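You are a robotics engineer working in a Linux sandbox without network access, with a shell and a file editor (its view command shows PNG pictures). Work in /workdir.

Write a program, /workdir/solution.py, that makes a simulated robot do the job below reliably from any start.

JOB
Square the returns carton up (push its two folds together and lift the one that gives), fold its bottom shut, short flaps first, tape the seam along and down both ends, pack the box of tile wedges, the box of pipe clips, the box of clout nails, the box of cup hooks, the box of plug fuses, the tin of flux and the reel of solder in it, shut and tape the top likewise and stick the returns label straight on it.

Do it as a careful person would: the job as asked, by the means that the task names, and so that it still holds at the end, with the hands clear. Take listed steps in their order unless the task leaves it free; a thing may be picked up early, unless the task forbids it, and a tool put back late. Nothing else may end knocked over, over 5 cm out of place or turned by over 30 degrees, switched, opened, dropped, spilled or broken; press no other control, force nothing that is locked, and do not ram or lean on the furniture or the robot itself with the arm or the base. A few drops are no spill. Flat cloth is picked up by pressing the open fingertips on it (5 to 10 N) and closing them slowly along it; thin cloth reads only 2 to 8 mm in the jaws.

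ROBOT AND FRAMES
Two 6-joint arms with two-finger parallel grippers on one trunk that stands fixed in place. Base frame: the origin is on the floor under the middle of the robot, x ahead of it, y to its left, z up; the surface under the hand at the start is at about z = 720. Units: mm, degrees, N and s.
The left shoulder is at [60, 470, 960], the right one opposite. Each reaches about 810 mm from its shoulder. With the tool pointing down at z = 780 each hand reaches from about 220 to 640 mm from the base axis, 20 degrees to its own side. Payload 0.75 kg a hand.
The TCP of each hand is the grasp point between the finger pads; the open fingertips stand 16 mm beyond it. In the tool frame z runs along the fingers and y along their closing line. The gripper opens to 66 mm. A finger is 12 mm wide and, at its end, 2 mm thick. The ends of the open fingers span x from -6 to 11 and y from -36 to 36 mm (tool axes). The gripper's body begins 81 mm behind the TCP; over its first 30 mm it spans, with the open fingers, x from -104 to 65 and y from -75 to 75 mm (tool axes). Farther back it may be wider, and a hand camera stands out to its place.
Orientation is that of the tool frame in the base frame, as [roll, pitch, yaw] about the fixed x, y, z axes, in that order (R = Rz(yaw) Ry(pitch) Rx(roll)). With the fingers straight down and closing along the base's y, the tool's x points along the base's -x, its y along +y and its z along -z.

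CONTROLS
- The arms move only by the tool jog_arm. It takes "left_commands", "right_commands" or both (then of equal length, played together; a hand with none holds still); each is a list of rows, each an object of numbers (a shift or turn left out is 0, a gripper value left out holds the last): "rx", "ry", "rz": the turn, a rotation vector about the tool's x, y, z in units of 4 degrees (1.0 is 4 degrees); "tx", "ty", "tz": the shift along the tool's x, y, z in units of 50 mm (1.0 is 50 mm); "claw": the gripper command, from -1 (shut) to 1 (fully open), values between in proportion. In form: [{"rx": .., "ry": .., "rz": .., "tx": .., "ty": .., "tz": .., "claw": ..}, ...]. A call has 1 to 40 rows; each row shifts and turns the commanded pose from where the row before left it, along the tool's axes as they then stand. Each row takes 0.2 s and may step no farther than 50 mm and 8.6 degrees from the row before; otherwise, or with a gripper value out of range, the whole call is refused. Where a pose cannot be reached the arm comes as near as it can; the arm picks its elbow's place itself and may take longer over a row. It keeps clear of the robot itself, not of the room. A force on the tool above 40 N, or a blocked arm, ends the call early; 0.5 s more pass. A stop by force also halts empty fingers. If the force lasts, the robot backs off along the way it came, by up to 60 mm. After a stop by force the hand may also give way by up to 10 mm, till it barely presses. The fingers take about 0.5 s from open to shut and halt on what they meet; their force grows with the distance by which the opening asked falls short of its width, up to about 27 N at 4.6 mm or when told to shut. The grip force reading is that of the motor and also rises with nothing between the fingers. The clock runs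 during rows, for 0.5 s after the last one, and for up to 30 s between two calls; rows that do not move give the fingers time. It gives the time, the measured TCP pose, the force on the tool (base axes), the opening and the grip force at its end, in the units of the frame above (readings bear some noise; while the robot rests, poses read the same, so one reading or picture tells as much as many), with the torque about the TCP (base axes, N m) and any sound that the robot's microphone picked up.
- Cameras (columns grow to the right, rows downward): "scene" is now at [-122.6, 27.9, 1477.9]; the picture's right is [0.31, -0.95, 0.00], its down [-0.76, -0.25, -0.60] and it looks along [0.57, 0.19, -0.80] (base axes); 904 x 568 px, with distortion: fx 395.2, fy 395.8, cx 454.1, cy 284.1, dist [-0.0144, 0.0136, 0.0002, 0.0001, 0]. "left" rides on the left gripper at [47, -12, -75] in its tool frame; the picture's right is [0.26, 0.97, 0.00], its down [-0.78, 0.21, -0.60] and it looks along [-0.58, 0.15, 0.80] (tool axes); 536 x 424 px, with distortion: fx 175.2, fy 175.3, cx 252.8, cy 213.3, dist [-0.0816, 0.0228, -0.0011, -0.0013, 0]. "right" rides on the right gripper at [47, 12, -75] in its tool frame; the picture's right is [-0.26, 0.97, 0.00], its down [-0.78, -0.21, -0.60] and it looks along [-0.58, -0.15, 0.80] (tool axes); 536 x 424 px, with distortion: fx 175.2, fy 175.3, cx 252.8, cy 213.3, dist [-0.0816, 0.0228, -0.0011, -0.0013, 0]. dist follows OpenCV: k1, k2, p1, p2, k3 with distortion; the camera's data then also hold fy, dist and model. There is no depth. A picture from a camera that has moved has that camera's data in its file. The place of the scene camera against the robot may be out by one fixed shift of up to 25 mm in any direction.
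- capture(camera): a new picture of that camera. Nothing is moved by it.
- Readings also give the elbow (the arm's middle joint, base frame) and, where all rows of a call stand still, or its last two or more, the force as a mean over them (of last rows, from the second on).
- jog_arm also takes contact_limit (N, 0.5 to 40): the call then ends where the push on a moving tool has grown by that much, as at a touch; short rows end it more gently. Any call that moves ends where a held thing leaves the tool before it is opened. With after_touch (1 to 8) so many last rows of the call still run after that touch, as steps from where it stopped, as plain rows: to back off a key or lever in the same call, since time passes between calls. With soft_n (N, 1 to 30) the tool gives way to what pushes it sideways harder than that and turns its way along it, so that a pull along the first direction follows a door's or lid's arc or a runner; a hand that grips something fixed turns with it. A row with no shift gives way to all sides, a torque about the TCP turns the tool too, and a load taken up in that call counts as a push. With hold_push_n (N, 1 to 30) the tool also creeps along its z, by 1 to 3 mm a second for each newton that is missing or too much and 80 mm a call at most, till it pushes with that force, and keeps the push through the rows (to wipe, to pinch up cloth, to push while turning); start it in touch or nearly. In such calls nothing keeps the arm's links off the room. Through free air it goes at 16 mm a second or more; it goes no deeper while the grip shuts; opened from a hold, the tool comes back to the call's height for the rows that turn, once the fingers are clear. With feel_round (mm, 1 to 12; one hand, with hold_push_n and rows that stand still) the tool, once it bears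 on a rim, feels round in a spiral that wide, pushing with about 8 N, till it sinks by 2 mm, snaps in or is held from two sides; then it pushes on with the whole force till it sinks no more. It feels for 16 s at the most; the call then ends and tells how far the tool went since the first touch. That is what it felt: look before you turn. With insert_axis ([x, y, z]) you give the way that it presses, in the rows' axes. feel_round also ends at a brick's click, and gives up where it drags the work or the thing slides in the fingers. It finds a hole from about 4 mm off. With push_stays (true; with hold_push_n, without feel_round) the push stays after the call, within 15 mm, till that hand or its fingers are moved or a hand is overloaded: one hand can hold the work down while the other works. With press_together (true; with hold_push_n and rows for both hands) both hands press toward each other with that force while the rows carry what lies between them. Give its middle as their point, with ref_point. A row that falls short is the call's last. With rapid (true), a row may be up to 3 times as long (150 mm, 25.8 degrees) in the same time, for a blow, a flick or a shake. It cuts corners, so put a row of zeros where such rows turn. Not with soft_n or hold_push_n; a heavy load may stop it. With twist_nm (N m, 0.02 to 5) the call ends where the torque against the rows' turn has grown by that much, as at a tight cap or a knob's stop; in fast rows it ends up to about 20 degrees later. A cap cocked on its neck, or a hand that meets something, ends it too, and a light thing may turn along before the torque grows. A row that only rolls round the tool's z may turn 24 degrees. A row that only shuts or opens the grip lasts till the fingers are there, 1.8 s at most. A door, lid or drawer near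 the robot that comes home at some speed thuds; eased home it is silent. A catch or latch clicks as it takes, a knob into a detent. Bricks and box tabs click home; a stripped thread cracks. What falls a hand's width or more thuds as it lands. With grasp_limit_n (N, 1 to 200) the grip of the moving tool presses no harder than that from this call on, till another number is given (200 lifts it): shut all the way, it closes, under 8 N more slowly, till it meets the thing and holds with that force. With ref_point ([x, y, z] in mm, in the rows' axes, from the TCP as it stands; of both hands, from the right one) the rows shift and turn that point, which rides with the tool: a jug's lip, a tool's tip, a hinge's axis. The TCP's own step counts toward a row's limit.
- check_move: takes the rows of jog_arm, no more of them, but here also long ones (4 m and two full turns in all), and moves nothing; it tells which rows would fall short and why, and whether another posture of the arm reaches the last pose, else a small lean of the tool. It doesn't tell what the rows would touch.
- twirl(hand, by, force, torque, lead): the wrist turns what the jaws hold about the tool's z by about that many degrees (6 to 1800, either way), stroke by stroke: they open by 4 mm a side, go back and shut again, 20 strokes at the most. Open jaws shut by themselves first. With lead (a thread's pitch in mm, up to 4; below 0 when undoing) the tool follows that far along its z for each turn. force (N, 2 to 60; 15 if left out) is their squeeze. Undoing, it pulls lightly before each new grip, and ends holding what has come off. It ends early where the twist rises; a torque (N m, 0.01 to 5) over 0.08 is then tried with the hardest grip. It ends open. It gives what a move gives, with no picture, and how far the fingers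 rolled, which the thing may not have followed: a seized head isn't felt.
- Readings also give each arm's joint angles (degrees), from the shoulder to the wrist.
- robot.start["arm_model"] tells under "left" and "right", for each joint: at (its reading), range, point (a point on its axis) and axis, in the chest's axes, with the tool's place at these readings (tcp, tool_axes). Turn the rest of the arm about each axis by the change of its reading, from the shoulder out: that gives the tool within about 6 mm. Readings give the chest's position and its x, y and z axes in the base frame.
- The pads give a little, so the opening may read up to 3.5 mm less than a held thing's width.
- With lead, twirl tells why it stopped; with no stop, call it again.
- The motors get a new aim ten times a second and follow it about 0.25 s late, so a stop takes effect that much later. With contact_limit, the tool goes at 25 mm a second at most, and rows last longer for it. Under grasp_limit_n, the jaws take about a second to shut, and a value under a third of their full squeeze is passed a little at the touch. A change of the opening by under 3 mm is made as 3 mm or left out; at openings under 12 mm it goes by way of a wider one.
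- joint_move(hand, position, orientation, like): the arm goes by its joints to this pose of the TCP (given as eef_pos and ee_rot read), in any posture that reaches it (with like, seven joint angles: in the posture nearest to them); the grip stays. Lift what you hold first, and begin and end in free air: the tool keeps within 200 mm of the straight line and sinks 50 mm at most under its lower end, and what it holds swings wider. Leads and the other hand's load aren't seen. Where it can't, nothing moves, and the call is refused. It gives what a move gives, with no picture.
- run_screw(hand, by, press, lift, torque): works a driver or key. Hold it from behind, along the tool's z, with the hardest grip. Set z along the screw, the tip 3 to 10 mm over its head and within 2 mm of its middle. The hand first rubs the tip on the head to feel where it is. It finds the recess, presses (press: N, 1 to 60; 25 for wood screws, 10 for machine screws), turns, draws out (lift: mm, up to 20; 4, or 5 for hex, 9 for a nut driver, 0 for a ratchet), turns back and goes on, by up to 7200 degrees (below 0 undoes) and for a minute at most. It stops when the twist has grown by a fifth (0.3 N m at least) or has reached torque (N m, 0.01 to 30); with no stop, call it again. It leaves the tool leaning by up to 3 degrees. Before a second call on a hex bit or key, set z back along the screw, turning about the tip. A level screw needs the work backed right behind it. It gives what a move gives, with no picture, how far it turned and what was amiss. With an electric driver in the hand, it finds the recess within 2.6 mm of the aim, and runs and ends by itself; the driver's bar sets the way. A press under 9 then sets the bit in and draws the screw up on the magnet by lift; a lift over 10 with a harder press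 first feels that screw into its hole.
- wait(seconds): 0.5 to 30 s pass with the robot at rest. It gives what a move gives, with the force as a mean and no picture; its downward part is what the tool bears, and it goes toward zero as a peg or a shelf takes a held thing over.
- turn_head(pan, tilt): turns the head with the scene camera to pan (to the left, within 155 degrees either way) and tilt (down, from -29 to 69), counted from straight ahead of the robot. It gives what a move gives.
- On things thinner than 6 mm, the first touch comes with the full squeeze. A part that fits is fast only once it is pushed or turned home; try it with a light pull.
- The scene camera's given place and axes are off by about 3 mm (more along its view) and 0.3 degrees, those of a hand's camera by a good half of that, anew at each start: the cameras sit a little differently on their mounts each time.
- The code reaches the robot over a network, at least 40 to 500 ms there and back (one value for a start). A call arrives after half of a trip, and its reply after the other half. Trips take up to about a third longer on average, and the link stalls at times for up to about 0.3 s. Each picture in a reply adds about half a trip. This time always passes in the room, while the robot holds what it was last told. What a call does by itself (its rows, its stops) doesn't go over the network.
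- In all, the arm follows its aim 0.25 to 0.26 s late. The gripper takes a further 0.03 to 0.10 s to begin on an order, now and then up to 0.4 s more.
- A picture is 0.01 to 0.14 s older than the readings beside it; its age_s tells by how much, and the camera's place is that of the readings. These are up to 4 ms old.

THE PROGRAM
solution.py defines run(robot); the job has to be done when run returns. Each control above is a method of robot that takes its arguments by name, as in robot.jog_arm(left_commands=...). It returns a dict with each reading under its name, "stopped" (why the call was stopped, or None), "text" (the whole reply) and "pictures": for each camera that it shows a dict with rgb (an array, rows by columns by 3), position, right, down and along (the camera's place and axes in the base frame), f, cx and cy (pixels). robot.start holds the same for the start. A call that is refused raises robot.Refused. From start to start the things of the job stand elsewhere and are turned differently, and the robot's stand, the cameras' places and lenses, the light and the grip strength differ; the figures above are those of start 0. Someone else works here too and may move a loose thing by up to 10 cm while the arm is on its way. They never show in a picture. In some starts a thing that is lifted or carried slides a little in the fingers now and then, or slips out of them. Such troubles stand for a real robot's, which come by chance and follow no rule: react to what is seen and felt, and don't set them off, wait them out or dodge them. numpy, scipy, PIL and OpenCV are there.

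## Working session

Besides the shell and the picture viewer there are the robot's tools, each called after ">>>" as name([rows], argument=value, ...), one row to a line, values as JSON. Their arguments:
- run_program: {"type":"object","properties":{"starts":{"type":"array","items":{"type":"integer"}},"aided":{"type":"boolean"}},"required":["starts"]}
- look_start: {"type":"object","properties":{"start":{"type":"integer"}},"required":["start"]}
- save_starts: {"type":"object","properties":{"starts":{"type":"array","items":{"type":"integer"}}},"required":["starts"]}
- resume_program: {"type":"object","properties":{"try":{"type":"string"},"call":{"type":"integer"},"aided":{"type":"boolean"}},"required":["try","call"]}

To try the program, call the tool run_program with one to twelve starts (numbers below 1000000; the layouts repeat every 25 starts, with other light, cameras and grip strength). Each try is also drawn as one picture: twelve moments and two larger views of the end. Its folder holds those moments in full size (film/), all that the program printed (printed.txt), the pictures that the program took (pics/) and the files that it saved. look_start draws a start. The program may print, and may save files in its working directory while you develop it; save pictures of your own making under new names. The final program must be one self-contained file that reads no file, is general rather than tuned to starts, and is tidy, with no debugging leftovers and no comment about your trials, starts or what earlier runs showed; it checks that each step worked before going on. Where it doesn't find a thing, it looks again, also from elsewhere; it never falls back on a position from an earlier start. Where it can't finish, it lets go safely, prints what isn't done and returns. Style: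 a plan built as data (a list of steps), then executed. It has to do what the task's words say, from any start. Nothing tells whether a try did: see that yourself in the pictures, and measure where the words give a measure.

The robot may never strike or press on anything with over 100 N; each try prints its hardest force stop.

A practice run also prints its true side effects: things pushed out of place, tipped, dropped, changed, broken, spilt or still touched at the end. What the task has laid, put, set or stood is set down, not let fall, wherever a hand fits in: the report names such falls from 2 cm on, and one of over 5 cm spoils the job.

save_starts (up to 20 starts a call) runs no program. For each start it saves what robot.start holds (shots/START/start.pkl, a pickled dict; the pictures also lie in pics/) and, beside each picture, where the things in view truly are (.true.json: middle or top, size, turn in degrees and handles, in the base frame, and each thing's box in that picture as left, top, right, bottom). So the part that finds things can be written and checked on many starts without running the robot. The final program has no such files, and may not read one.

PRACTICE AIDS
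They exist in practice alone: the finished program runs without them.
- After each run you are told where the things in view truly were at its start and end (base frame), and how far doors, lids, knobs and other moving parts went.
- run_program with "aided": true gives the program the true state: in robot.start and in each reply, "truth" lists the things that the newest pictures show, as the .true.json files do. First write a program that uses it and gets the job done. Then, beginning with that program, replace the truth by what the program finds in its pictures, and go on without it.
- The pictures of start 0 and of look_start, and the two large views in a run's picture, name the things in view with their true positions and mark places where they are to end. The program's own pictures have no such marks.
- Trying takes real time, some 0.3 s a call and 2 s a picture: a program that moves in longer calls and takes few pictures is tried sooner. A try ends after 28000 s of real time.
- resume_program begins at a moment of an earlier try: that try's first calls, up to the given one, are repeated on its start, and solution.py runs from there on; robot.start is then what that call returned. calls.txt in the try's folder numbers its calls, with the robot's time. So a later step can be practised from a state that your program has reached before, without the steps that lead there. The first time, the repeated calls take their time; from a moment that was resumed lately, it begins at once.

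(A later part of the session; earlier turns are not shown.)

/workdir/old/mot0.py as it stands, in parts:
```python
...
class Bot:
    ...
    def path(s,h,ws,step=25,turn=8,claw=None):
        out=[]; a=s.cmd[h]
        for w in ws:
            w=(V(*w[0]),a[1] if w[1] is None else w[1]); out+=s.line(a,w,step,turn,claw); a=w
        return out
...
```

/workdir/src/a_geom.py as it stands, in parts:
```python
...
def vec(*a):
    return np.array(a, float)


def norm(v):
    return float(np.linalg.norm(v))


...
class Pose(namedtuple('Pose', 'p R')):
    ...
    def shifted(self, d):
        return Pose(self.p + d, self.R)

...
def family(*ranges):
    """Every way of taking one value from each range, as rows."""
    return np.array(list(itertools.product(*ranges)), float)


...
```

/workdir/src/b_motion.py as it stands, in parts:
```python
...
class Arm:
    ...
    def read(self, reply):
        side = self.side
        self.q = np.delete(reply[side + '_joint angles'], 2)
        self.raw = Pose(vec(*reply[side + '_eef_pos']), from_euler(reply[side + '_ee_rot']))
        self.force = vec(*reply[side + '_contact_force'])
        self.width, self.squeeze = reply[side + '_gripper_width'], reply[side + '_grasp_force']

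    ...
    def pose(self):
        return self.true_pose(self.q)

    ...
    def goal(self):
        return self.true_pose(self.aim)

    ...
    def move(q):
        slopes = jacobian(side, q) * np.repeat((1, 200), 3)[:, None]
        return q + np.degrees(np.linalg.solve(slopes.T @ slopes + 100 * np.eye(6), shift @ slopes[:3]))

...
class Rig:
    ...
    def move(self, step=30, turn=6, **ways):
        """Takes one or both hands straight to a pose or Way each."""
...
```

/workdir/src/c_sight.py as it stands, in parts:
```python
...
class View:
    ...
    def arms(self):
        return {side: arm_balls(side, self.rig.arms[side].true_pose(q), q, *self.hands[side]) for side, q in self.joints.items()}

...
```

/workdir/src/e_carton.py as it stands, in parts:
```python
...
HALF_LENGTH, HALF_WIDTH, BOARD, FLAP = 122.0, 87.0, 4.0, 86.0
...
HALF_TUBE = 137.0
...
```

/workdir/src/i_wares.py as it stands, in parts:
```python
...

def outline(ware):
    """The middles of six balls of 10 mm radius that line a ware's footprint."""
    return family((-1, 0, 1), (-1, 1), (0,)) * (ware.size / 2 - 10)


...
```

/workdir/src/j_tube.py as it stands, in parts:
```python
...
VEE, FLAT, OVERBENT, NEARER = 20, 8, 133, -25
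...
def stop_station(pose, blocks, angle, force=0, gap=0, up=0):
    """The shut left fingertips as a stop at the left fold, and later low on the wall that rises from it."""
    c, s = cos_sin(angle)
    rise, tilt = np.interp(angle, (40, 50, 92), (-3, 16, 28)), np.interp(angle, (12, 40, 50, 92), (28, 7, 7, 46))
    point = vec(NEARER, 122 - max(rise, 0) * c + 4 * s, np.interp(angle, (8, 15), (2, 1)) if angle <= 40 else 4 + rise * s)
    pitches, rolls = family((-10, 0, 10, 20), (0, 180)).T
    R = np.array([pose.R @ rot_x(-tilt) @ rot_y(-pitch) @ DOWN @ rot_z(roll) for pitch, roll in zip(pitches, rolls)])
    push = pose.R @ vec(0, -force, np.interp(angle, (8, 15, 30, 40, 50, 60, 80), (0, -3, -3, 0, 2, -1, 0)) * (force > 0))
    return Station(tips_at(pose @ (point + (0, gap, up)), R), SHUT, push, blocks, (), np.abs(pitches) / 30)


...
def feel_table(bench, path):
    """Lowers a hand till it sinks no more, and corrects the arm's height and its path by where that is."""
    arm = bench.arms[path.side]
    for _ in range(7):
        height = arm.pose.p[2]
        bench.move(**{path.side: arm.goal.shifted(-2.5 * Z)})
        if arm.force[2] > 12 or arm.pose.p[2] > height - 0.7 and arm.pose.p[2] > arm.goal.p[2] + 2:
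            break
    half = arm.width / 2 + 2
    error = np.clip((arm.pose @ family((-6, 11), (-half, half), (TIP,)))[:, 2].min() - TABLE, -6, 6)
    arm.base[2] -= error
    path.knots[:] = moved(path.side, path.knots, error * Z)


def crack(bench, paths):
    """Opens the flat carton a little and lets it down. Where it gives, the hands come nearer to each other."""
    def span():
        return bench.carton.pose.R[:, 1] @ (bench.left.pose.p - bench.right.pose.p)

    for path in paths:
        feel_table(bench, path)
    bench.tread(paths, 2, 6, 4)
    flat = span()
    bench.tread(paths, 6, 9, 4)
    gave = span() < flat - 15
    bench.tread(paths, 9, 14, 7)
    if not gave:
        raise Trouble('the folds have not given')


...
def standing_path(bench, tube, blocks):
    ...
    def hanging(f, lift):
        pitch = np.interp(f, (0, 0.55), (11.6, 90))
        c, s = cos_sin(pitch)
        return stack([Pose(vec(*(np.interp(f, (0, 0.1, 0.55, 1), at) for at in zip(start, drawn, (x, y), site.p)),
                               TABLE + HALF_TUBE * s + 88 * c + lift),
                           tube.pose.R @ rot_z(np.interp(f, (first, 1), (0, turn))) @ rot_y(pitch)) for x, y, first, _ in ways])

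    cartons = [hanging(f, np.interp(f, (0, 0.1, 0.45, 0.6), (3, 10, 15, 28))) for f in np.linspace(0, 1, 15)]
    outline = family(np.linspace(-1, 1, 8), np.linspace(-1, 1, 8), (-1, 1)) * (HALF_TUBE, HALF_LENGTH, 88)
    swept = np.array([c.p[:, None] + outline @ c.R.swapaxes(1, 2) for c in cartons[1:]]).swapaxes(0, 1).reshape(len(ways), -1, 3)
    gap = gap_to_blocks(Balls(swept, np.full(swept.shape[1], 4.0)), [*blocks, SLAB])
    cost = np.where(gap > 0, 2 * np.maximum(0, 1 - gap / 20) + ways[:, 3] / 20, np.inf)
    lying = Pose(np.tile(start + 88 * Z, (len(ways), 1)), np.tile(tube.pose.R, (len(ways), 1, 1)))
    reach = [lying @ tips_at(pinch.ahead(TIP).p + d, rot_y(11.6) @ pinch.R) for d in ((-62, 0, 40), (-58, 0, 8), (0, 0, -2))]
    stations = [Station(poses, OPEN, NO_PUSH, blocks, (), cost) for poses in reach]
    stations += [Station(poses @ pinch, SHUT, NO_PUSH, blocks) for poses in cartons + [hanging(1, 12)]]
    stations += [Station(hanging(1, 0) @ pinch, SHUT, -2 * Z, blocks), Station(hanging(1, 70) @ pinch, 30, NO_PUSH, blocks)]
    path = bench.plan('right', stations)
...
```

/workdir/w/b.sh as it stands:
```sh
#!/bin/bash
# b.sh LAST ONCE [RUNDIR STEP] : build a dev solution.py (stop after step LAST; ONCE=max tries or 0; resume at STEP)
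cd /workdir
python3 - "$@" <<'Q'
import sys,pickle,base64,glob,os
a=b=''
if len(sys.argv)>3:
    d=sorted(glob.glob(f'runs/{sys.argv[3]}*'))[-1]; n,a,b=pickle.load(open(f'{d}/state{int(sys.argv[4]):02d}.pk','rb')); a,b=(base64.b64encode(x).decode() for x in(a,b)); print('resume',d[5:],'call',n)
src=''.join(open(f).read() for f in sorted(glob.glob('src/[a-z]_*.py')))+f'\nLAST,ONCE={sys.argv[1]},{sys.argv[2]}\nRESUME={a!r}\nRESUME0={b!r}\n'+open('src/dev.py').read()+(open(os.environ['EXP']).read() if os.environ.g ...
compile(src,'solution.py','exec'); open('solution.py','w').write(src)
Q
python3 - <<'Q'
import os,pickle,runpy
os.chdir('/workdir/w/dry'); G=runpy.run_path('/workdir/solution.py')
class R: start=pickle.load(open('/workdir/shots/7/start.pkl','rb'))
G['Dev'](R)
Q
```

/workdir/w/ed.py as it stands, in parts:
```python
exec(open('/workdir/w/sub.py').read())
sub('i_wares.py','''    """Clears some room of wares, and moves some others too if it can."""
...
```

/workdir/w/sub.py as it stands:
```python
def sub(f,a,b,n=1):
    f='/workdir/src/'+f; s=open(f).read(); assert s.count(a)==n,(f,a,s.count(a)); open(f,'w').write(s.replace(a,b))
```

```bash
cd /workdir; cat > /tmp/e3.py <<'EOF'
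exec(open('/workdir/w/sub.py').read())
sub('j_tube.py', """    point = vec(NEARER, 122 - max(rise, 0) * c + 4 * s, np.interp(angle, (8, 15), (2, 1)) if angle <= 40 else 4 + rise * s)
""", """    point = vec(NEARER, 122 - max(rise, 0) * c + 4 * s, 1 if angle <= 40 else 4 + rise * s)
""")
sub('j_tube.py', """np.interp(angle, (8, 15, 30, 40, 50, 60, 80), (0, -3, -3, 0, 2, -1, 0)) * (force > 0))""",
 """np.interp(angle, (8, 15, 30, 40, 50, 60, 80), (-4, -3, -3, 0, 2, -1, 0)) * (up == 0))""")
sub('j_tube.py', """    arm = bench.arms[path.side]
    for _ in range(7):
        height = arm.pose.p[2]
        bench.move(**{path.side: arm.goal.shifted(-2.5 * Z)})
        if arm.force[2] > 12 or arm.pose.p[2] > height - 0.7 and arm.pose.p[2] > arm.goal.p[2] + 2:
            break
""", """    arm = bench.arms[path.side]
    heights = [math.inf, arm.pose.p[2]]
    while len(heights) < 10:
        bench.move(**{path.side: arm.goal.shifted(-2.5 * Z)})
        heights.append(arm.pose.p[2])
        if arm.force[2] > 11 or heights[-1] > max(heights[-3] - 1.2, arm.goal.p[2] + 3):
            break
""")
sub('j_tube.py', """    gave = span() < flat - 15
""", """    gave = span() < flat - 15 and norm(bench.left.pose.p - bench.left.goal.p) < 30
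""")
sub('j_tube.py', """    outline = family(np.linspace(-1, 1, 8), np.linspace(-1, 1, 8), (-1, 1)) * (HALF_TUBE, HALF_LENGTH, 88)
    swept = np.array([c.p[:, None] + outline @""", """    walls = family(np.linspace(-1, 1, 8), np.linspace(-1, 1, 8), (-1, 1)) * (HALF_TUBE, HALF_LENGTH, 88)
    swept = np.array([c.p[:, None] + walls @""")
EOF
python3 /tmp/e3.py; sed -n 86,100p src/g_eyes.py; w/b.sh 3 0; grep -h -A3 "felt right" runs/10[4-7]_start*/log.txt | grep crack | awk 'NR%3==2' | awk '{print $6}' | tr '\n' ' '
```

```text
        self.names, self.maps = [None], self.samples.evidence(None).reshape(1, -1)

    def draw(self, parts, pose):
        canvas, eye = np.zeros((self.size, self.size), np.uint8), pose.local(self.pose.p)
        local = (self.pose.inverse() @ pose) @ np.concatenate([part.points for part in parts])
        pixels = (16 * (self.scale * local[:, :2] / np.maximum(local[:, 2:], 10) + (self.size - 1) / 2)).astype(np.int32)
        for paint, points, facing in parts:
            outline, pixels = pixels[:len(points)], pixels[len(points):]
            if paint not in self.names:
                self.names.append(paint)
                self.maps = np.vstack([self.maps, self.samples.evidence(paint).ravel()])
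            if facing is None or (eye - points[0]) @ facing > 0:
                cv2.fillConvexPoly(canvas, cv2.convexHull(outline), self.names.index(paint), shift=4)
        return canvas.ravel()

0,-2,0 2,-2,0 -4,-4,3 1,-2,-1 0,-2,1 2,-2,2 2,-1,1 3,0,0 0,-3,2 1,-2,1 2,-2,0 3,0,0 1,-2,1 0,-2,1 -1,-3,0 2,-2,1 2,-3,2 1,-1,0 -1,-1,0 1,0,-1 -1,-2,1 -1,-2,0 1,-1,2 1,-2,0 0,0,0 -1,-2,0 1,-3,0 2,-1,-1 1,-2,0 0,-1,0 2,-1,1 -45,-59,7 -45,-68,10 -30,-57,10 -36,-64,10 -26,-51,9 1,-3,2 3,-2,0 1,-2,-1 6,-2,1 
```

```bash
cd /workdir; sed -i 's/def outline(ware)/def rim_of(ware)/; s/outline(ware)/rim_of(ware)/g' src/i_wares.py; w/b.sh 3 0; python3 -c "import ast;ast.parse(open('solution.py').read())"
```

```text
(no output)
```

>>> run_program(starts=[166,116,141,168,118,162,153,157], aided=true)

```text
start 166: the program ran to its end; ended at 721 s after 226 calls; force stops 0; side effects: none; picture: runs/108_start166/film.png
truly, at the start (base frame, mm): box of tile wedges middle [465.0, 189.0, 738.0], turned 95.0 degrees; returns carton inside top [440.0, -3.0, 808.0], turned -103.0 degrees; box of pipe clips middle [465.0, 291.0, 737.0], turned 89.0 degrees; box of clout nails middle [584.0, 360.0, 736.0], turned -86.0 degrees; box of cup hooks middle [390.0, 379.0, 734.0], turned -78.0 degrees; box of plug fuses middle [668.0, 128.0, 731.0], turned 16.0 degrees; tin of flux middle [565.0, 212.0, 737.0], turned 64.0 degrees; reel of solder middle [665.0, 318.0, 734.0], turned 141.0 degrees; returns label middle [688.0, -267.0, 795.0], turned -99.0 degrees; returns carton back bottom flap middle [355.0, -158.0, 732.0], turned to 0.0 degrees (shut 90.0, open 0.0); returns carton front bottom flap middle [392.0, 8.0, 722.0], turned to 0.0 degrees (shut 90.0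, open 0.0); returns carton right bottom flap middle [351.0, -193.0, 725.0], turned to -0.0 degrees (shut 90.0, open 0.0); returns carton left bottom flap middle [403.0, 41.0, 729.0], turned to 0.0 degrees (shut 90.0, open 0.0); returns carton back wall middle [447.0, -179.0, 732.0], turned to 178.0 degrees (shut 90.0, open 0.0); returns carton left wall middle [491.0, 22.0, 729.0], turned to 2.0 degrees (shut 90.0, open 0.0); returns carton back top flap middle [538.0, -199.0, 732.0], turned to 0.0 degrees (shut 90.0, open 0.0)
truly, at the end (base frame, mm): returns carton middle [492.0, -6.0, 722.0], turned -104.0 degrees; box of tile wedges middle [485.0, 385.0, 738.0], turned 169.0 degrees; box of pipe clips middle [465.0, 291.0, 737.0], turned 89.0 degrees; box of clout nails middle [584.0, 360.0, 736.0], turned -86.0 degrees; box of cup hooks middle [390.0, 379.0, 734.0], turned -78.0 degrees; box of plug fuses middle [631.0, 273.0, 731.0], turned 5.0 degrees; tin of flux middle [577.0, 239.0, 737.0], turned 60.0 degrees; reel of solder middle [665.0, 320.0, 734.0], turned 140.0 degrees; returns label middle [688.0, -267.0, 795.0], turned -99.0 degrees; returns carton left bottom flap middle [435.0, 138.0, 808.0], turned to -0.0 degrees (shut 90.0, open 0.0); returns carton left wall middle [522.0, 117.0, 808.0], turned to 93.1 degrees (shut 90.0, open 0.0); returns carton left top flap middle [609.0, 96.0, 808.0], turned to 0.0 degrees (shut 90.0, open 0.0); returns carton back bottom flap middle [403.0, 25.0, 895.0], turned to 0.0 degrees (shut 90.0, open 0.0); returns carton back wall middle [494.0, 3.0, 895.0], turned to 86.9 degrees (shut 90.0, open 0.0); returns carton front bottom flap middle [401.0, 16.0, 722.0], turned to 0.3 degrees (shut 90.0, open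 0.0); returns carton back top flap middle [586.0, -19.0, 895.0], turned to 0.0 degrees (shut 90.0, open 0.0)
truly, parts that move: returns carton back bottom flap turns from 90 (shut) to 0 (open) degrees: 0 at the start, 0 to 0 on the way, 0 at the end; returns carton front bottom flap turns from 90 (shut) to 0 (open) degrees: 0 at the start, 0 to 0.3 on the way, 0.3 at the end; returns carton right bottom flap turns from 90 (shut) to 0 (open) degrees: -0 at the start, -0 to -0 on the way, -0 at the end; returns carton left bottom flap turns from 90 (shut) to 0 (open) degrees: 0 at the start, 0 to 0 on the way, -0 at the end; returns carton back wall turns from 90 (shut) to 0 (open) degrees: 178 at the start, 45 to 178 on the way, 86.9 at the end; returns carton left wall turns from 90 (shut) to 0 (open) degrees: 2 at the start, 2 to 135 on the way, 93.1 at the end; returns carton back top flap turns from 90 (shut) to 0 (open) degrees: 0 at the start, 0 to 0 on the way, 0 at the end; returns carton left top flap turns from 90 (shut) to 0 (open) degrees: 0 at the start, 0 to 0 on the way, 0 at the end
square the carton up: the right hand has lost the fold
square the carton up: the right hand has lost the fold
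square the carton up: the right hand has lost the fold
square the carton up: the right hand has lost the fold
done

start 116: the program ran to its end; ended at 610 s after 206 calls; force stops 0; side effects: none; picture: runs/108_start116/film.png
truly, at the start (base frame, mm): box of tile wedges middle [465.0, 189.0, 738.0], turned 95.0 degrees; returns carton inside top [440.0, -3.0, 808.0], turned -103.0 degrees; box of pipe clips middle [465.0, 290.0, 737.0], turned 89.0 degrees; box of clout nails middle [584.0, 360.0, 736.0], turned -86.0 degrees; box of cup hooks middle [390.0, 379.0, 734.0], turned -78.0 degrees; box of plug fuses middle [669.0, 128.0, 731.0], turned 16.0 degrees; tin of flux middle [565.0, 212.0, 737.0], turned 63.0 degrees; reel of solder middle [665.0, 318.0, 734.0], turned 141.0 degrees; returns label middle [688.0, -267.0, 795.0], turned -99.0 degrees; returns carton back bottom flap middle [355.0, -158.0, 732.0], turned to 0.0 degrees (shut 90.0, open 0.0); returns carton front bottom flap middle [392.0, 8.0, 722.0], turned to 0.0 degrees (shut 90.0, open 0.0); returns carton left bottom flap middle [403.0, 41.0, 729.0], turned to 0.0 degrees (shut 90.0, open 0.0); returns carton back wall middle [447.0, -179.0, 732.0], turned to 178.0 degrees (shut 90.0, open 0.0); returns carton left wall middle [491.0, 21.0, 729.0], turned to 2.0 degrees (shut 90.0, open 0.0); returns carton back top flap middle [538.0, -199.0, 732.0], turned to 0.0 degrees (shut 90.0, open 0.0); returns carton front top flap middle [575.0, -33.0, 722.0], turned to 0.0 degrees (shut 90.0, open 0.0)
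truly, at the end (base frame, mm): returns carton middle [492.0, -1.0, 722.0], turned -104.0 degrees; box of tile wedges middle [487.0, 387.0, 738.0], turned 169.0 degrees; box of pipe clips middle [465.0, 290.0, 737.0], turned 89.0 degrees; box of clout nails middle [584.0, 360.0, 736.0], turned -86.0 degrees; box of cup hooks middle [390.0, 379.0, 734.0], turned -78.0 degrees; box of plug fuses middle [629.0, 271.0, 731.0], turned 8.0 degrees; tin of flux middle [578.0, 235.0, 737.0], turned 60.0 degrees; reel of solder middle [665.0, 319.0, 734.0], turned 140.0 degrees; returns label middle [688.0, -267.0, 795.0], turned -99.0 degrees; returns carton left bottom flap middle [436.0, 143.0, 808.0], turned to 0.0 degrees (shut 90.0, open 0.0); returns carton left wall middle [523.0, 121.0, 808.0], turned to 93.2 degrees (shut 90.0, open 0.0); returns carton left top flap middle [610.0, 99.0, 808.0], turned to 0.0 degrees (shut 90.0, open 0.0); returns carton back bottom flap middle [403.0, 31.0, 895.0], turned to 0.0 degrees (shut 90.0, open 0.0); returns carton back wall middle [494.0, 8.0, 895.0], turned to 86.8 degrees (shut 90.0, open 0.0); returns carton front bottom flap middle [401.0, 21.0, 722.0], turned to 0.1 degrees (shut 90.0, open 0.0); returns carton back top flap middle [585.0, -15.0, 895.0], turned to 0.0 degrees (shut 90.0, open 0.0)
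truly, parts that move: returns carton back bottom flap turns from 90 (shut) to 0 (open) degrees: 0 at the start, 0 to 0 on the way, 0 at the end; returns carton front bottom flap turns from 90 (shut) to 0 (open) degrees: 0 at the start, 0 to 0.1 on the way, 0.1 at the end; returns carton left bottom flap turns from 90 (shut) to 0 (open) degrees: 0 at the start, 0 to 0 on the way, 0 at the end; returns carton back wall turns from 90 (shut) to 0 (open) degrees: 178 at the start, 45 to 178 on the way, 86.8 at the end; returns carton left wall turns from 90 (shut) to 0 (open) degrees: 2 at the start, 2 to 135 on the way, 93.2 at the end; returns carton back top flap turns from 90 (shut) to 0 (open) degrees: 0 at the start, 0 to 0 on the way, 0 at the end; returns carton front top flap turns from 90 (shut) to 0 (open) degrees: 0 at the start, 0 to 0 on the way, 0 at the end; returns carton left top flap turns from 90 (shut) to 0 (open) degrees: 0 at the start, 0 to 0 on the way, 0 at the end
square the carton up: stopped in row 1 (left hand): the arm was blocked (hand on something outside); the commanded pose is now the measured one
square the carton up: the right hand has lost the fold
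square the carton up: the right hand has lost the fold
square the carton up: stopped in row 10 (left hand): the arm was blocked (hand on something outside); the commanded pose is now the measured one
done

start 141: the program ran to its end; ended at 433 s after 146 calls; force stops 0; side effects: none; picture: runs/108_start141/film.png
truly, at the start (base frame, mm): box of tile wedges middle [465.0, 189.0, 738.0], turned 95.0 degrees; returns carton inside top [440.0, -3.0, 808.0], turned -103.0 degrees; box of pipe clips middle [465.0, 290.0, 737.0], turned 89.0 degrees; box of clout nails middle [584.0, 360.0, 736.0], turned -86.0 degrees; box of cup hooks middle [390.0, 379.0, 734.0], turned -78.0 degrees; box of plug fuses middle [669.0, 128.0, 731.0], turned 16.0 degrees; tin of flux middle [565.0, 212.0, 737.0], turned 63.0 degrees; reel of solder middle [665.0, 318.0, 734.0], turned 141.0 degrees; returns label middle [688.0, -267.0, 795.0], turned -99.0 degrees; returns carton back bottom flap middle [355.0, -158.0, 732.0], turned to 0.0 degrees (shut 90.0, open 0.0); returns carton front bottom flap middle [392.0, 8.0, 722.0], turned to 0.0 degrees (shut 90.0, open 0.0); returns carton left bottom flap middle [403.0, 41.0, 729.0], turned to 0.0 degrees (shut 90.0, open 0.0); returns carton back wall middle [447.0, -179.0, 732.0], turned to 178.0 degrees (shut 90.0, open 0.0); returns carton left wall middle [491.0, 21.0, 729.0], turned to 2.0 degrees (shut 90.0, open 0.0); returns carton back top flap middle [538.0, -199.0, 732.0], turned to 0.0 degrees (shut 90.0, open 0.0); returns carton front top flap middle [575.0, -33.0, 722.0], turned to 0.0 degrees (shut 90.0, open 0.0)
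truly, at the end (base frame, mm): returns carton middle [484.0, -14.0, 722.0], turned -102.0 degrees; box of tile wedges middle [486.0, 384.0, 738.0], turned 169.0 degrees; box of pipe clips middle [465.0, 290.0, 737.0], turned 89.0 degrees; box of clout nails middle [584.0, 360.0, 736.0], turned -86.0 degrees; box of cup hooks middle [390.0, 379.0, 734.0], turned -78.0 degrees; box of plug fuses middle [630.0, 271.0, 731.0], turned 8.0 degrees; tin of flux middle [569.0, 222.0, 737.0], turned 61.0 degrees; reel of solder middle [665.0, 319.0, 734.0], turned 140.0 degrees; returns label middle [688.0, -267.0, 795.0], turned -99.0 degrees; returns carton left bottom flap middle [423.0, 129.0, 808.0], turned to 0.0 degrees (shut 90.0, open 0.0); returns carton left wall middle [511.0, 110.0, 808.0], turned to 93.1 degrees (shut 90.0, open 0.0); returns carton left top flap middle [599.0, 91.0, 808.0], turned to 0.0 degrees (shut 90.0, open 0.0); returns carton back bottom flap middle [394.0, 15.0, 895.0], turned to 0.0 degrees (shut 90.0, open 0.0); returns carton back wall middle [486.0, -5.0, 895.0], turned to 86.9 degrees (shut 90.0, open 0.0); returns carton front bottom flap middle [392.0, 6.0, 722.0], turned to 0.4 degrees (shut 90.0, open 0.0); returns carton back top flap middle [577.0, -25.0, 895.0], turned to 0.0 degrees (shut 90.0, open 0.0)
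truly, parts that move: returns carton back bottom flap turns from 90 (shut) to 0 (open) degrees: 0 at the start, 0 to 0 on the way, 0 at the end; returns carton front bottom flap turns from 90 (shut) to 0 (open) degrees: 0 at the start, 0 to 0.4 on the way, 0.4 at the end; returns carton left bottom flap turns from 90 (shut) to 0 (open) degrees: 0 at the start, 0 to 0 on the way, 0 at the end; returns carton back wall turns from 90 (shut) to 0 (open) degrees: 178 at the start, 45 to 178 on the way, 86.9 at the end; returns carton left wall turns from 90 (shut) to 0 (open) degrees: 2 at the start, 2 to 135 on the way, 93.1 at the end; returns carton back top flap turns from 90 (shut) to 0 (open) degrees: 0 at the start, 0 to 0 on the way, 0 at the end; returns carton front top flap turns from 90 (shut) to 0 (open) degrees: 0 at the start, 0 to 0 on the way, 0 at the end; returns carton right bottom flap turns from 90 (shut) to 0 (open) degrees: -0 at the start, -0 to -0 on the way, -0 at the end
square the carton up: the right hand has lost the fold
done

start 168: the program ran to its end; ended at 292 s after 108 calls; force stops 0; side effects: none; picture: runs/108_start168/film.png
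truly, at the start (base frame, mm): returns carton middle [477.0, 30.0, 722.0], turned -101.0 degrees; box of tile wedges middle [655.0, 295.0, 738.0], turned -175.0 degrees; returns carton inside top [433.0, 38.0, 808.0], turned -101.0 degrees; box of pipe clips middle [316.0, 328.0, 737.0], turned 131.0 degrees; box of clout nails middle [403.0, 447.0, 736.0], turned 36.0 degrees; box of cup hooks middle [502.0, 398.0, 734.0], turned -58.0 degrees; box of plug fuses middle [588.0, 413.0, 731.0], turned -121.0 degrees; tin of flux middle [677.0, 173.0, 737.0], turned 131.0 degrees; reel of solder middle [512.0, 298.0, 734.0], turned 117.0 degrees; returns label middle [665.0, -245.0, 795.0], turned -90.0 degrees; returns carton front bottom flap middle [385.0, 47.0, 722.0], turned to 0.0 degrees (shut 90.0, open 0.0); returns carton back bottom flap middle [354.0, -120.0, 732.0], turned to 0.0 degrees (shut 90.0, open 0.0); returns carton left bottom flap middle [395.0, 81.0, 729.0], turned to 0.0 degrees (shut 90.0, open 0.0); returns carton back wall middle [446.0, -137.0, 732.0], turned to 178.0 degrees (shut 90.0, open 0.0); returns carton left wall middle [484.0, 64.0, 729.0], turned to 2.0 degrees (shut 90.0, open 0.0); returns carton left top flap middle [572.0, 48.0, 729.0], turned to 0.0 degrees (shut 90.0, open 0.0)
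truly, at the end (base frame, mm): returns carton middle [474.0, 25.0, 722.0], turned -100.0 degrees; box of tile wedges middle [655.0, 295.0, 738.0], turned -175.0 degrees; box of pipe clips middle [316.0, 328.0, 737.0], turned 131.0 degrees; box of clout nails middle [403.0, 447.0, 736.0], turned 36.0 degrees; box of cup hooks middle [502.0, 398.0, 734.0], turned -58.0 degrees; box of plug fuses middle [588.0, 413.0, 731.0], turned -121.0 degrees; tin of flux middle [572.0, 230.0, 737.0], turned 138.0 degrees; reel of solder middle [512.0, 298.0, 734.0], turned 117.0 degrees; returns label middle [665.0, -245.0, 795.0], turned -90.0 degrees; returns carton left bottom flap middle [408.0, 165.0, 808.0], turned to 0.0 degrees (shut 90.0, open 0.0); returns carton left wall middle [496.0, 149.0, 808.0], turned to 93.1 degrees (shut 90.0, open 0.0); returns carton left top flap middle [585.0, 133.0, 808.0], turned to 0.0 degrees (shut 90.0, open 0.0); returns carton back bottom flap middle [383.0, 51.0, 895.0], turned to 0.0 degrees (shut 90.0, open 0.0); returns carton back wall middle [475.0, 34.0, 895.0], turned to 86.9 degrees (shut 90.0, open 0.0); returns carton front bottom flap middle [381.0, 42.0, 722.0], turned to 0.2 degrees (shut 90.0, open 0.0); returns carton back top flap middle [568.0, 17.0, 895.0], turned to 0.0 degrees (shut 90.0, open 0.0)
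truly, parts that move: returns carton front bottom flap turns from 90 (shut) to 0 (open) degrees: 0 at the start, 0 to 0.2 on the way, 0.2 at the end; returns carton back bottom flap turns from 90 (shut) to 0 (open) degrees: 0 at the start, 0 to 0 on the way, 0 at the end; returns carton left bottom flap turns from 90 (shut) to 0 (open) degrees: 0 at the start, 0 to 0 on the way, 0 at the end; returns carton back wall turns from 90 (shut) to 0 (open) degrees: 178 at the start, 45 to 178 on the way, 86.9 at the end; returns carton left wall turns from 90 (shut) to 0 (open) degrees: 2 at the start, 2 to 135 on the way, 93.1 at the end; returns carton left top flap turns from 90 (shut) to 0 (open) degrees: 0 at the start, 0 to 0 on the way, 0 at the end; returns carton front top flap turns from 90 (shut) to 0 (open) degrees: 0 at the start, 0 to 0 on the way, 0 at the end; returns carton right bottom flap turns from 90 (shut) to 0 (open) degrees: -0 at the start, -0 to -0 on the way, -0 at the end
done

start 118: the program ran to its end; ended at 282 s after 107 calls; force stops 0; side effects: none; picture: runs/108_start118/film.png
truly, at the start (base frame, mm): returns carton middle [477.0, 30.0, 722.0], turned -101.0 degrees; box of tile wedges middle [655.0, 295.0, 738.0], turned -176.0 degrees; returns carton inside top [433.0, 38.0, 808.0], turned -101.0 degrees; box of pipe clips middle [316.0, 328.0, 737.0], turned 131.0 degrees; box of clout nails middle [403.0, 447.0, 736.0], turned 36.0 degrees; box of cup hooks middle [502.0, 398.0, 734.0], turned -58.0 degrees; box of plug fuses middle [588.0, 413.0, 731.0], turned -121.0 degrees; tin of flux middle [677.0, 173.0, 737.0], turned 131.0 degrees; reel of solder middle [512.0, 298.0, 734.0], turned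 117.0 degrees; returns label middle [665.0, -245.0, 795.0], turned -90.0 degrees; returns carton back bottom flap middle [354.0, -120.0, 732.0], turned to 0.0 degrees (shut 90.0, open 0.0); returns carton front bottom flap middle [385.0, 47.0, 722.0], turned to 0.0 degrees (shut 90.0, open 0.0); returns carton left bottom flap middle [395.0, 81.0, 729.0], turned to 0.0 degrees (shut 90.0, open 0.0); returns carton back wall middle [446.0, -137.0, 732.0], turned to 178.0 degrees (shut 90.0, open 0.0); returns carton left wall middle [484.0, 64.0, 729.0], turned to 2.0 degrees (shut 90.0, open 0.0); returns carton back top flap middle [538.0, -154.0, 732.0], turned to 0.0 degrees (shut 90.0, open 0.0)
truly, at the end (base frame, mm): returns carton middle [471.0, 21.0, 722.0], turned -100.0 degrees; box of tile wedges middle [655.0, 295.0, 738.0], turned -176.0 degrees; box of pipe clips middle [316.0, 328.0, 737.0], turned 131.0 degrees; box of clout nails middle [403.0, 447.0, 736.0], turned 36.0 degrees; box of cup hooks middle [502.0, 398.0, 734.0], turned -58.0 degrees; box of plug fuses middle [588.0, 413.0, 731.0], turned -121.0 degrees; tin of flux middle [298.0, 212.0, 737.0], turned 104.0 degrees; reel of solder middle [512.0, 298.0, 734.0], turned 117.0 degrees; returns label middle [665.0, -245.0, 795.0], turned -90.0 degrees; returns carton left bottom flap middle [405.0, 161.0, 808.0], turned to 0.0 degrees (shut 90.0, open 0.0); returns carton left wall middle [494.0, 145.0, 808.0], turned to 93.0 degrees (shut 90.0, open 0.0); returns carton left top flap middle [582.0, 129.0, 808.0], turned to -0.0 degrees (shut 90.0, open 0.0); returns carton back bottom flap middle [381.0, 47.0, 895.0], turned to 0.0 degrees (shut 90.0, open 0.0); returns carton back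 wall middle [473.0, 30.0, 895.0], turned to 87.0 degrees (shut 90.0, open 0.0); returns carton front bottom flap middle [379.0, 38.0, 722.0], turned to 0.2 degrees (shut 90.0, open 0.0); returns carton back top flap middle [565.0, 13.0, 895.0], turned to -0.0 degrees (shut 90.0, open 0.0)
truly, parts that move: returns carton back bottom flap turns from 90 (shut) to 0 (open) degrees: 0 at the start, 0 to 0 on the way, 0 at the end; returns carton front bottom flap turns from 90 (shut) to 0 (open) degrees: 0 at the start, 0 to 0.2 on the way, 0.2 at the end; returns carton left bottom flap turns from 90 (shut) to 0 (open) degrees: 0 at the start, 0 to 0 on the way, 0 at the end; returns carton back wall turns from 90 (shut) to 0 (open) degrees: 178 at the start, 45 to 178 on the way, 87 at the end; returns carton left wall turns from 90 (shut) to 0 (open) degrees: 2 at the start, 2 to 135 on the way, 93 at the end; returns carton back top flap turns from 90 (shut) to 0 (open) degrees: 0 at the start, 0 to 0 on the way, -0 at the end; returns carton left top flap turns from 90 (shut) to 0 (open) degrees: 0 at the start, 0 to 0 on the way, -0 at the end; returns carton front top flap turns from 90 (shut) to 0 (open) degrees: 0 at the start, 0 to 0 on the way, 0 at the end
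done

start 162: the program ran to its end; ended at 337 s after 119 calls; force stops 0; side effects: none; picture: runs/108_start162/film.png
truly, at the start (base frame, mm): returns carton middle [422.0, 46.0, 722.0], turned -93.0 degrees; box of tile wedges middle [459.0, 268.0, 738.0], turned -73.0 degrees; returns carton inside top [377.0, 49.0, 808.0], turned -93.0 degrees; box of pipe clips middle [554.0, 226.0, 737.0], turned -12.0 degrees; box of clout nails middle [416.0, 372.0, 736.0], turned -121.0 degrees; box of cup hooks middle [324.0, 243.0, 734.0], turned 69.0 degrees; box of plug fuses middle [665.0, 193.0, 731.0], turned 44.0 degrees; tin of flux middle [569.0, 326.0, 737.0], turned -125.0 degrees; reel of solder middle [660.0, 293.0, 734.0], turned 88.0 degrees; returns label middle [693.0, -279.0, 795.0], turned -55.0 degrees; returns carton back bottom flap middle [318.0, -118.0, 732.0], turned to 0.0 degrees (shut 90.0, open 0.0); returns carton back wall middle [412.0, -124.0, 732.0], turned to 178.0 degrees (shut 90.0, open 0.0); returns carton left wall middle [424.0, 81.0, 729.0], turned to 2.0 degrees (shut 90.0, open 0.0); returns carton front bottom flap middle [328.0, 52.0, 722.0], turned to 0.0 degrees (shut 90.0, open 0.0); returns carton left bottom flap middle [334.0, 86.0, 729.0], turned to 0.0 degrees (shut 90.0, open 0.0); returns carton back top flap middle [505.0, -129.0, 732.0], turned to 0.0 degrees (shut 90.0, open 0.0)
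truly, at the end (base frame, mm): returns carton middle [421.0, 39.0, 722.0], turned -93.0 degrees; box of tile wedges middle [459.0, 268.0, 738.0], turned -73.0 degrees; box of pipe clips middle [659.0, 381.0, 737.0], turned -9.0 degrees; box of clout nails middle [416.0, 372.0, 736.0], turned -121.0 degrees; box of cup hooks middle [514.0, 382.0, 734.0], turned -131.0 degrees; box of plug fuses middle [665.0, 193.0, 731.0], turned 44.0 degrees; tin of flux middle [569.0, 326.0, 737.0], turned -125.0 degrees; reel of solder middle [660.0, 293.0, 734.0], turned 88.0 degrees; returns label middle [693.0, -279.0, 795.0], turned -55.0 degrees; returns carton left bottom flap middle [338.0, 170.0, 808.0], turned to 0.0 degrees (shut 90.0, open 0.0); returns carton left wall middle [427.0, 165.0, 808.0], turned to 93.1 degrees (shut 90.0, open 0.0); returns carton left top flap middle [517.0, 161.0, 808.0], turned to 0.0 degrees (shut 90.0, open 0.0); returns carton back bottom flap middle [328.0, 53.0, 895.0], turned to 0.0 degrees (shut 90.0, open 0.0); returns carton back wall middle [421.0, 48.0, 895.0], turned to 86.9 degrees (shut 90.0, open 0.0); returns carton back top flap middle [515.0, 43.0, 895.0], turned to 0.0 degrees (shut 90.0, open 0.0); returns carton front bottom flap middle [327.0, 44.0, 723.0], turned to 1.0 degrees (shut 90.0, open 0.0)
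truly, parts that move: returns carton back bottom flap turns from 90 (shut) to 0 (open) degrees: 0 at the start, 0 to 0 on the way, 0 at the end; returns carton back wall turns from 90 (shut) to 0 (open) degrees: 178 at the start, 45 to 178 on the way, 86.9 at the end; returns carton left wall turns from 90 (shut) to 0 (open) degrees: 2 at the start, 2 to 135 on the way, 93.1 at the end; returns carton front bottom flap turns from 90 (shut) to 0 (open) degrees: 0 at the start, 0 to 1.1 on the way, 1 at the end; returns carton left bottom flap turns from 90 (shut) to 0 (open) degrees: 0 at the start, 0 to 0 on the way, 0 at the end; returns carton back top flap turns from 90 (shut) to 0 (open) degrees: 0 at the start, 0 to 0 on the way, 0 at the end; returns carton left top flap turns from 90 (shut) to 0 (open) degrees: 0 at the start, 0 to 0 on the way, 0 at the end; returns carton front top flap turns from 90 (shut) to 0 (open) degrees: 0 at the start, 0 to 0 on the way, 0 at the end
done

start 153: the program ran to its end; ended at 345 s after 133 calls; force stops 0; side effects: none; picture: runs/108_start153/film.png
truly, at the start (base frame, mm): returns carton middle [363.0, -120.0, 722.0], turned -68.0 degrees; box of tile wedges middle [449.0, 103.0, 738.0], turned -177.0 degrees; returns carton inside top [321.0, -137.0, 808.0], turned -68.0 degrees; box of pipe clips middle [293.0, 109.0, 737.0], turned -24.0 degrees; box of clout nails middle [421.0, 309.0, 736.0], turned 18.0 degrees; box of cup hooks middle [321.0, 268.0, 734.0], turned -118.0 degrees; box of plug fuses middle [561.0, 236.0, 731.0], turned -153.0 degrees; tin of flux middle [541.0, -3.0, 737.0], turned -17.0 degrees; reel of solder middle [554.0, 100.0, 734.0], turned -3.0 degrees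; returns label middle [717.0, -377.0, 795.0], turned -93.0 degrees; returns carton back wall middle [426.0, -278.0, 732.0], turned to 178.0 degrees (shut 90.0, open 0.0); returns carton left wall middle [350.0, -88.0, 729.0], turned to 2.0 degrees (shut 90.0, open 0.0); returns carton back bottom flap middle [339.0, -313.0, 732.0], turned to 0.0 degrees (shut 90.0, open 0.0); returns carton front bottom flap middle [276.0, -155.0, 722.0], turned to 0.0 degrees (shut 90.0, open 0.0); returns carton left bottom flap middle [266.0, -121.0, 729.0], turned to 0.0 degrees (shut 90.0, open 0.0); returns carton back top flap middle [513.0, -243.0, 732.0], turned to 0.0 degrees (shut 90.0, open 0.0)
truly, at the end (base frame, mm): returns carton middle [355.0, -99.0, 722.0], turned -91.0 degrees; box of tile wedges middle [379.0, 192.0, 738.0], turned 138.0 degrees; box of pipe clips middle [521.0, 300.0, 737.0], turned 10.0 degrees; box of clout nails middle [421.0, 309.0, 736.0], turned 18.0 degrees; box of cup hooks middle [321.0, 268.0, 734.0], turned -118.0 degrees; box of plug fuses middle [561.0, 236.0, 731.0], turned -153.0 degrees; tin of flux middle [270.0, 189.0, 737.0], turned -113.0 degrees; reel of solder middle [554.0, 100.0, 734.0], turned -3.0 degrees; returns label middle [717.0, -377.0, 795.0], turned -93.0 degrees; returns carton left bottom flap middle [267.0, 27.0, 809.0], turned to -0.0 degrees (shut 90.0, open 0.0); returns carton left wall middle [357.0, 25.0, 809.0], turned to 91.8 degrees (shut 90.0, open 0.0); returns carton left top flap middle [447.0, 24.0, 809.0], turned to 0.0 degrees (shut 90.0, open 0.0); returns carton back bottom flap middle [261.0, -92.0, 895.0], turned to -0.0 degrees (shut 90.0, open 0.0); returns carton back wall middle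 [355.0, -94.0, 895.0], turned to 88.2 degrees (shut 90.0, open 0.0); returns carton back top flap middle [449.0, -95.0, 895.0], turned to 0.0 degrees (shut 90.0, open 0.0); returns carton front bottom flap middle [261.0, -98.0, 722.0], turned to 0.3 degrees (shut 90.0, open 0.0)
truly, parts that move: returns carton back wall turns from 90 (shut) to 0 (open) degrees: 178 at the start, 45.5 to 178 on the way, 88.2 at the end; returns carton left wall turns from 90 (shut) to 0 (open) degrees: 2 at the start, 2 to 134.5 on the way, 91.8 at the end; returns carton back bottom flap turns from 90 (shut) to 0 (open) degrees: 0 at the start, 0 to 0 on the way, -0 at the end; returns carton front bottom flap turns from 90 (shut) to 0 (open) degrees: 0 at the start, 0 to 0.4 on the way, 0.3 at the end; returns carton left bottom flap turns from 90 (shut) to 0 (open) degrees: 0 at the start, 0 to 0 on the way, -0 at the end; returns carton back top flap turns from 90 (shut) to 0 (open) degrees: 0 at the start, 0 to 0 on the way, 0 at the end; returns carton left top flap turns from 90 (shut) to 0 (open) degrees: 0 at the start, 0 to 0 on the way, 0 at the end; returns carton front top flap turns from 90 (shut) to 0 (open) degrees: 0 at the start, 0 to 0.4 on the way, 0.4 at the end
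done

start 157: the program ran to its end; ended at 332 s after 129 calls; force stops 0; side effects: none; picture: runs/108_start157/film.png
truly, at the start (base frame, mm): returns carton middle [390.0, -75.0, 722.0], turned -90.0 degrees; box of tile wedges middle [391.0, 173.0, 738.0], turned -16.0 degrees; returns carton inside top [345.0, -75.0, 808.0], turned -90.0 degrees; box of pipe clips middle [247.0, 144.0, 737.0], turned -10.0 degrees; box of clout nails middle [556.0, 247.0, 736.0], turned 45.0 degrees; box of cup hooks middle [244.0, 295.0, 734.0], turned -54.0 degrees; box of plug fuses middle [572.0, -89.0, 731.0], turned -177.0 degrees; tin of flux middle [621.0, 72.0, 737.0], turned -66.0 degrees; reel of solder middle [452.0, 312.0, 734.0], turned -78.0 degrees; returns label middle [615.0, -395.0, 795.0], turned -90.0 degrees; returns carton left bottom flap middle [300.0, -40.0, 729.0], turned to 0.0 degrees (shut 90.0, open 0.0); returns carton front bottom flap middle [296.0, -75.0, 722.0], turned to 0.0 degrees (shut 90.0, open 0.0); returns carton left wall middle [390.0, -40.0, 729.0], turned to 2.0 degrees (shut 90.0, open 0.0); returns carton back bottom flap middle [296.0, -245.0, 732.0], turned to 0.0 degrees (shut 90.0, open 0.0); returns carton back wall middle [390.0, -245.0, 732.0], turned to 178.0 degrees (shut 90.0, open 0.0); returns carton left top flap middle [480.0, -40.0, 729.0], turned to 0.0 degrees (shut 90.0, open 0.0)
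truly, at the end (base frame, mm): returns carton middle [392.0, -78.0, 722.0], turned -90.0 degrees; box of tile wedges middle [391.0, 173.0, 738.0], turned -16.0 degrees; box of pipe clips middle [360.0, 294.0, 737.0], turned -30.0 degrees; box of clout nails middle [556.0, 247.0, 736.0], turned 45.0 degrees; box of cup hooks middle [244.0, 295.0, 734.0], turned -54.0 degrees; box of plug fuses middle [300.0, -460.0, 731.0], turned -178.0 degrees; tin of flux middle [621.0, 72.0, 737.0], turned -66.0 degrees; reel of solder middle [452.0, 312.0, 734.0], turned -78.0 degrees; returns label middle [615.0, -395.0, 795.0], turned -90.0 degrees; returns carton left bottom flap middle [303.0, 50.0, 808.0], turned to 0.0 degrees (shut 90.0, open 0.0); returns carton left wall middle [393.0, 49.0, 808.0], turned to 93.0 degrees (shut 90.0, open 0.0); returns carton left top flap middle [483.0, 48.0, 808.0], turned to 0.0 degrees (shut 90.0, open 0.0); returns carton back bottom flap middle [299.0, -68.0, 895.0], turned to 0.0 degrees (shut 90.0, open 0.0); returns carton back wall middle [392.0, -68.0, 895.0], turned to 87.0 degrees (shut 90.0, open 0.0); returns carton back top flap middle [486.0, -69.0, 895.0], turned to 0.0 degrees (shut 90.0, open 0.0); returns carton front bottom flap middle [298.0, -77.0, 722.0], turned to 0.5 degrees (shut 90.0, open 0.0)
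truly, parts that move: returns carton left bottom flap turns from 90 (shut) to 0 (open) degrees: 0 at the start, 0 to 0 on the way, 0 at the end; returns carton front bottom flap turns from 90 (shut) to 0 (open) degrees: 0 at the start, 0 to 0.5 on the way, 0.5 at the end; returns carton left wall turns from 90 (shut) to 0 (open) degrees: 2 at the start, 2 to 135 on the way, 93 at the end; returns carton back bottom flap turns from 90 (shut) to 0 (open) degrees: 0 at the start, 0 to 0 on the way, 0 at the end; returns carton back wall turns from 90 (shut) to 0 (open) degrees: 178 at the start, 45 to 178 on the way, 87 at the end; returns carton left top flap turns from 90 (shut) to 0 (open) degrees: 0 at the start, 0 to 0 on the way, 0 at the end; returns carton back top flap turns from 90 (shut) to 0 (open) degrees: 0 at the start, 0 to 0 on the way, 0 at the end; returns carton front top flap turns from 90 (shut) to 0 (open) degrees: 0 at the start, 0 to 0 on the way, 0 at the end
clear the working room: the grip has missed the box of pipe clips
done
```

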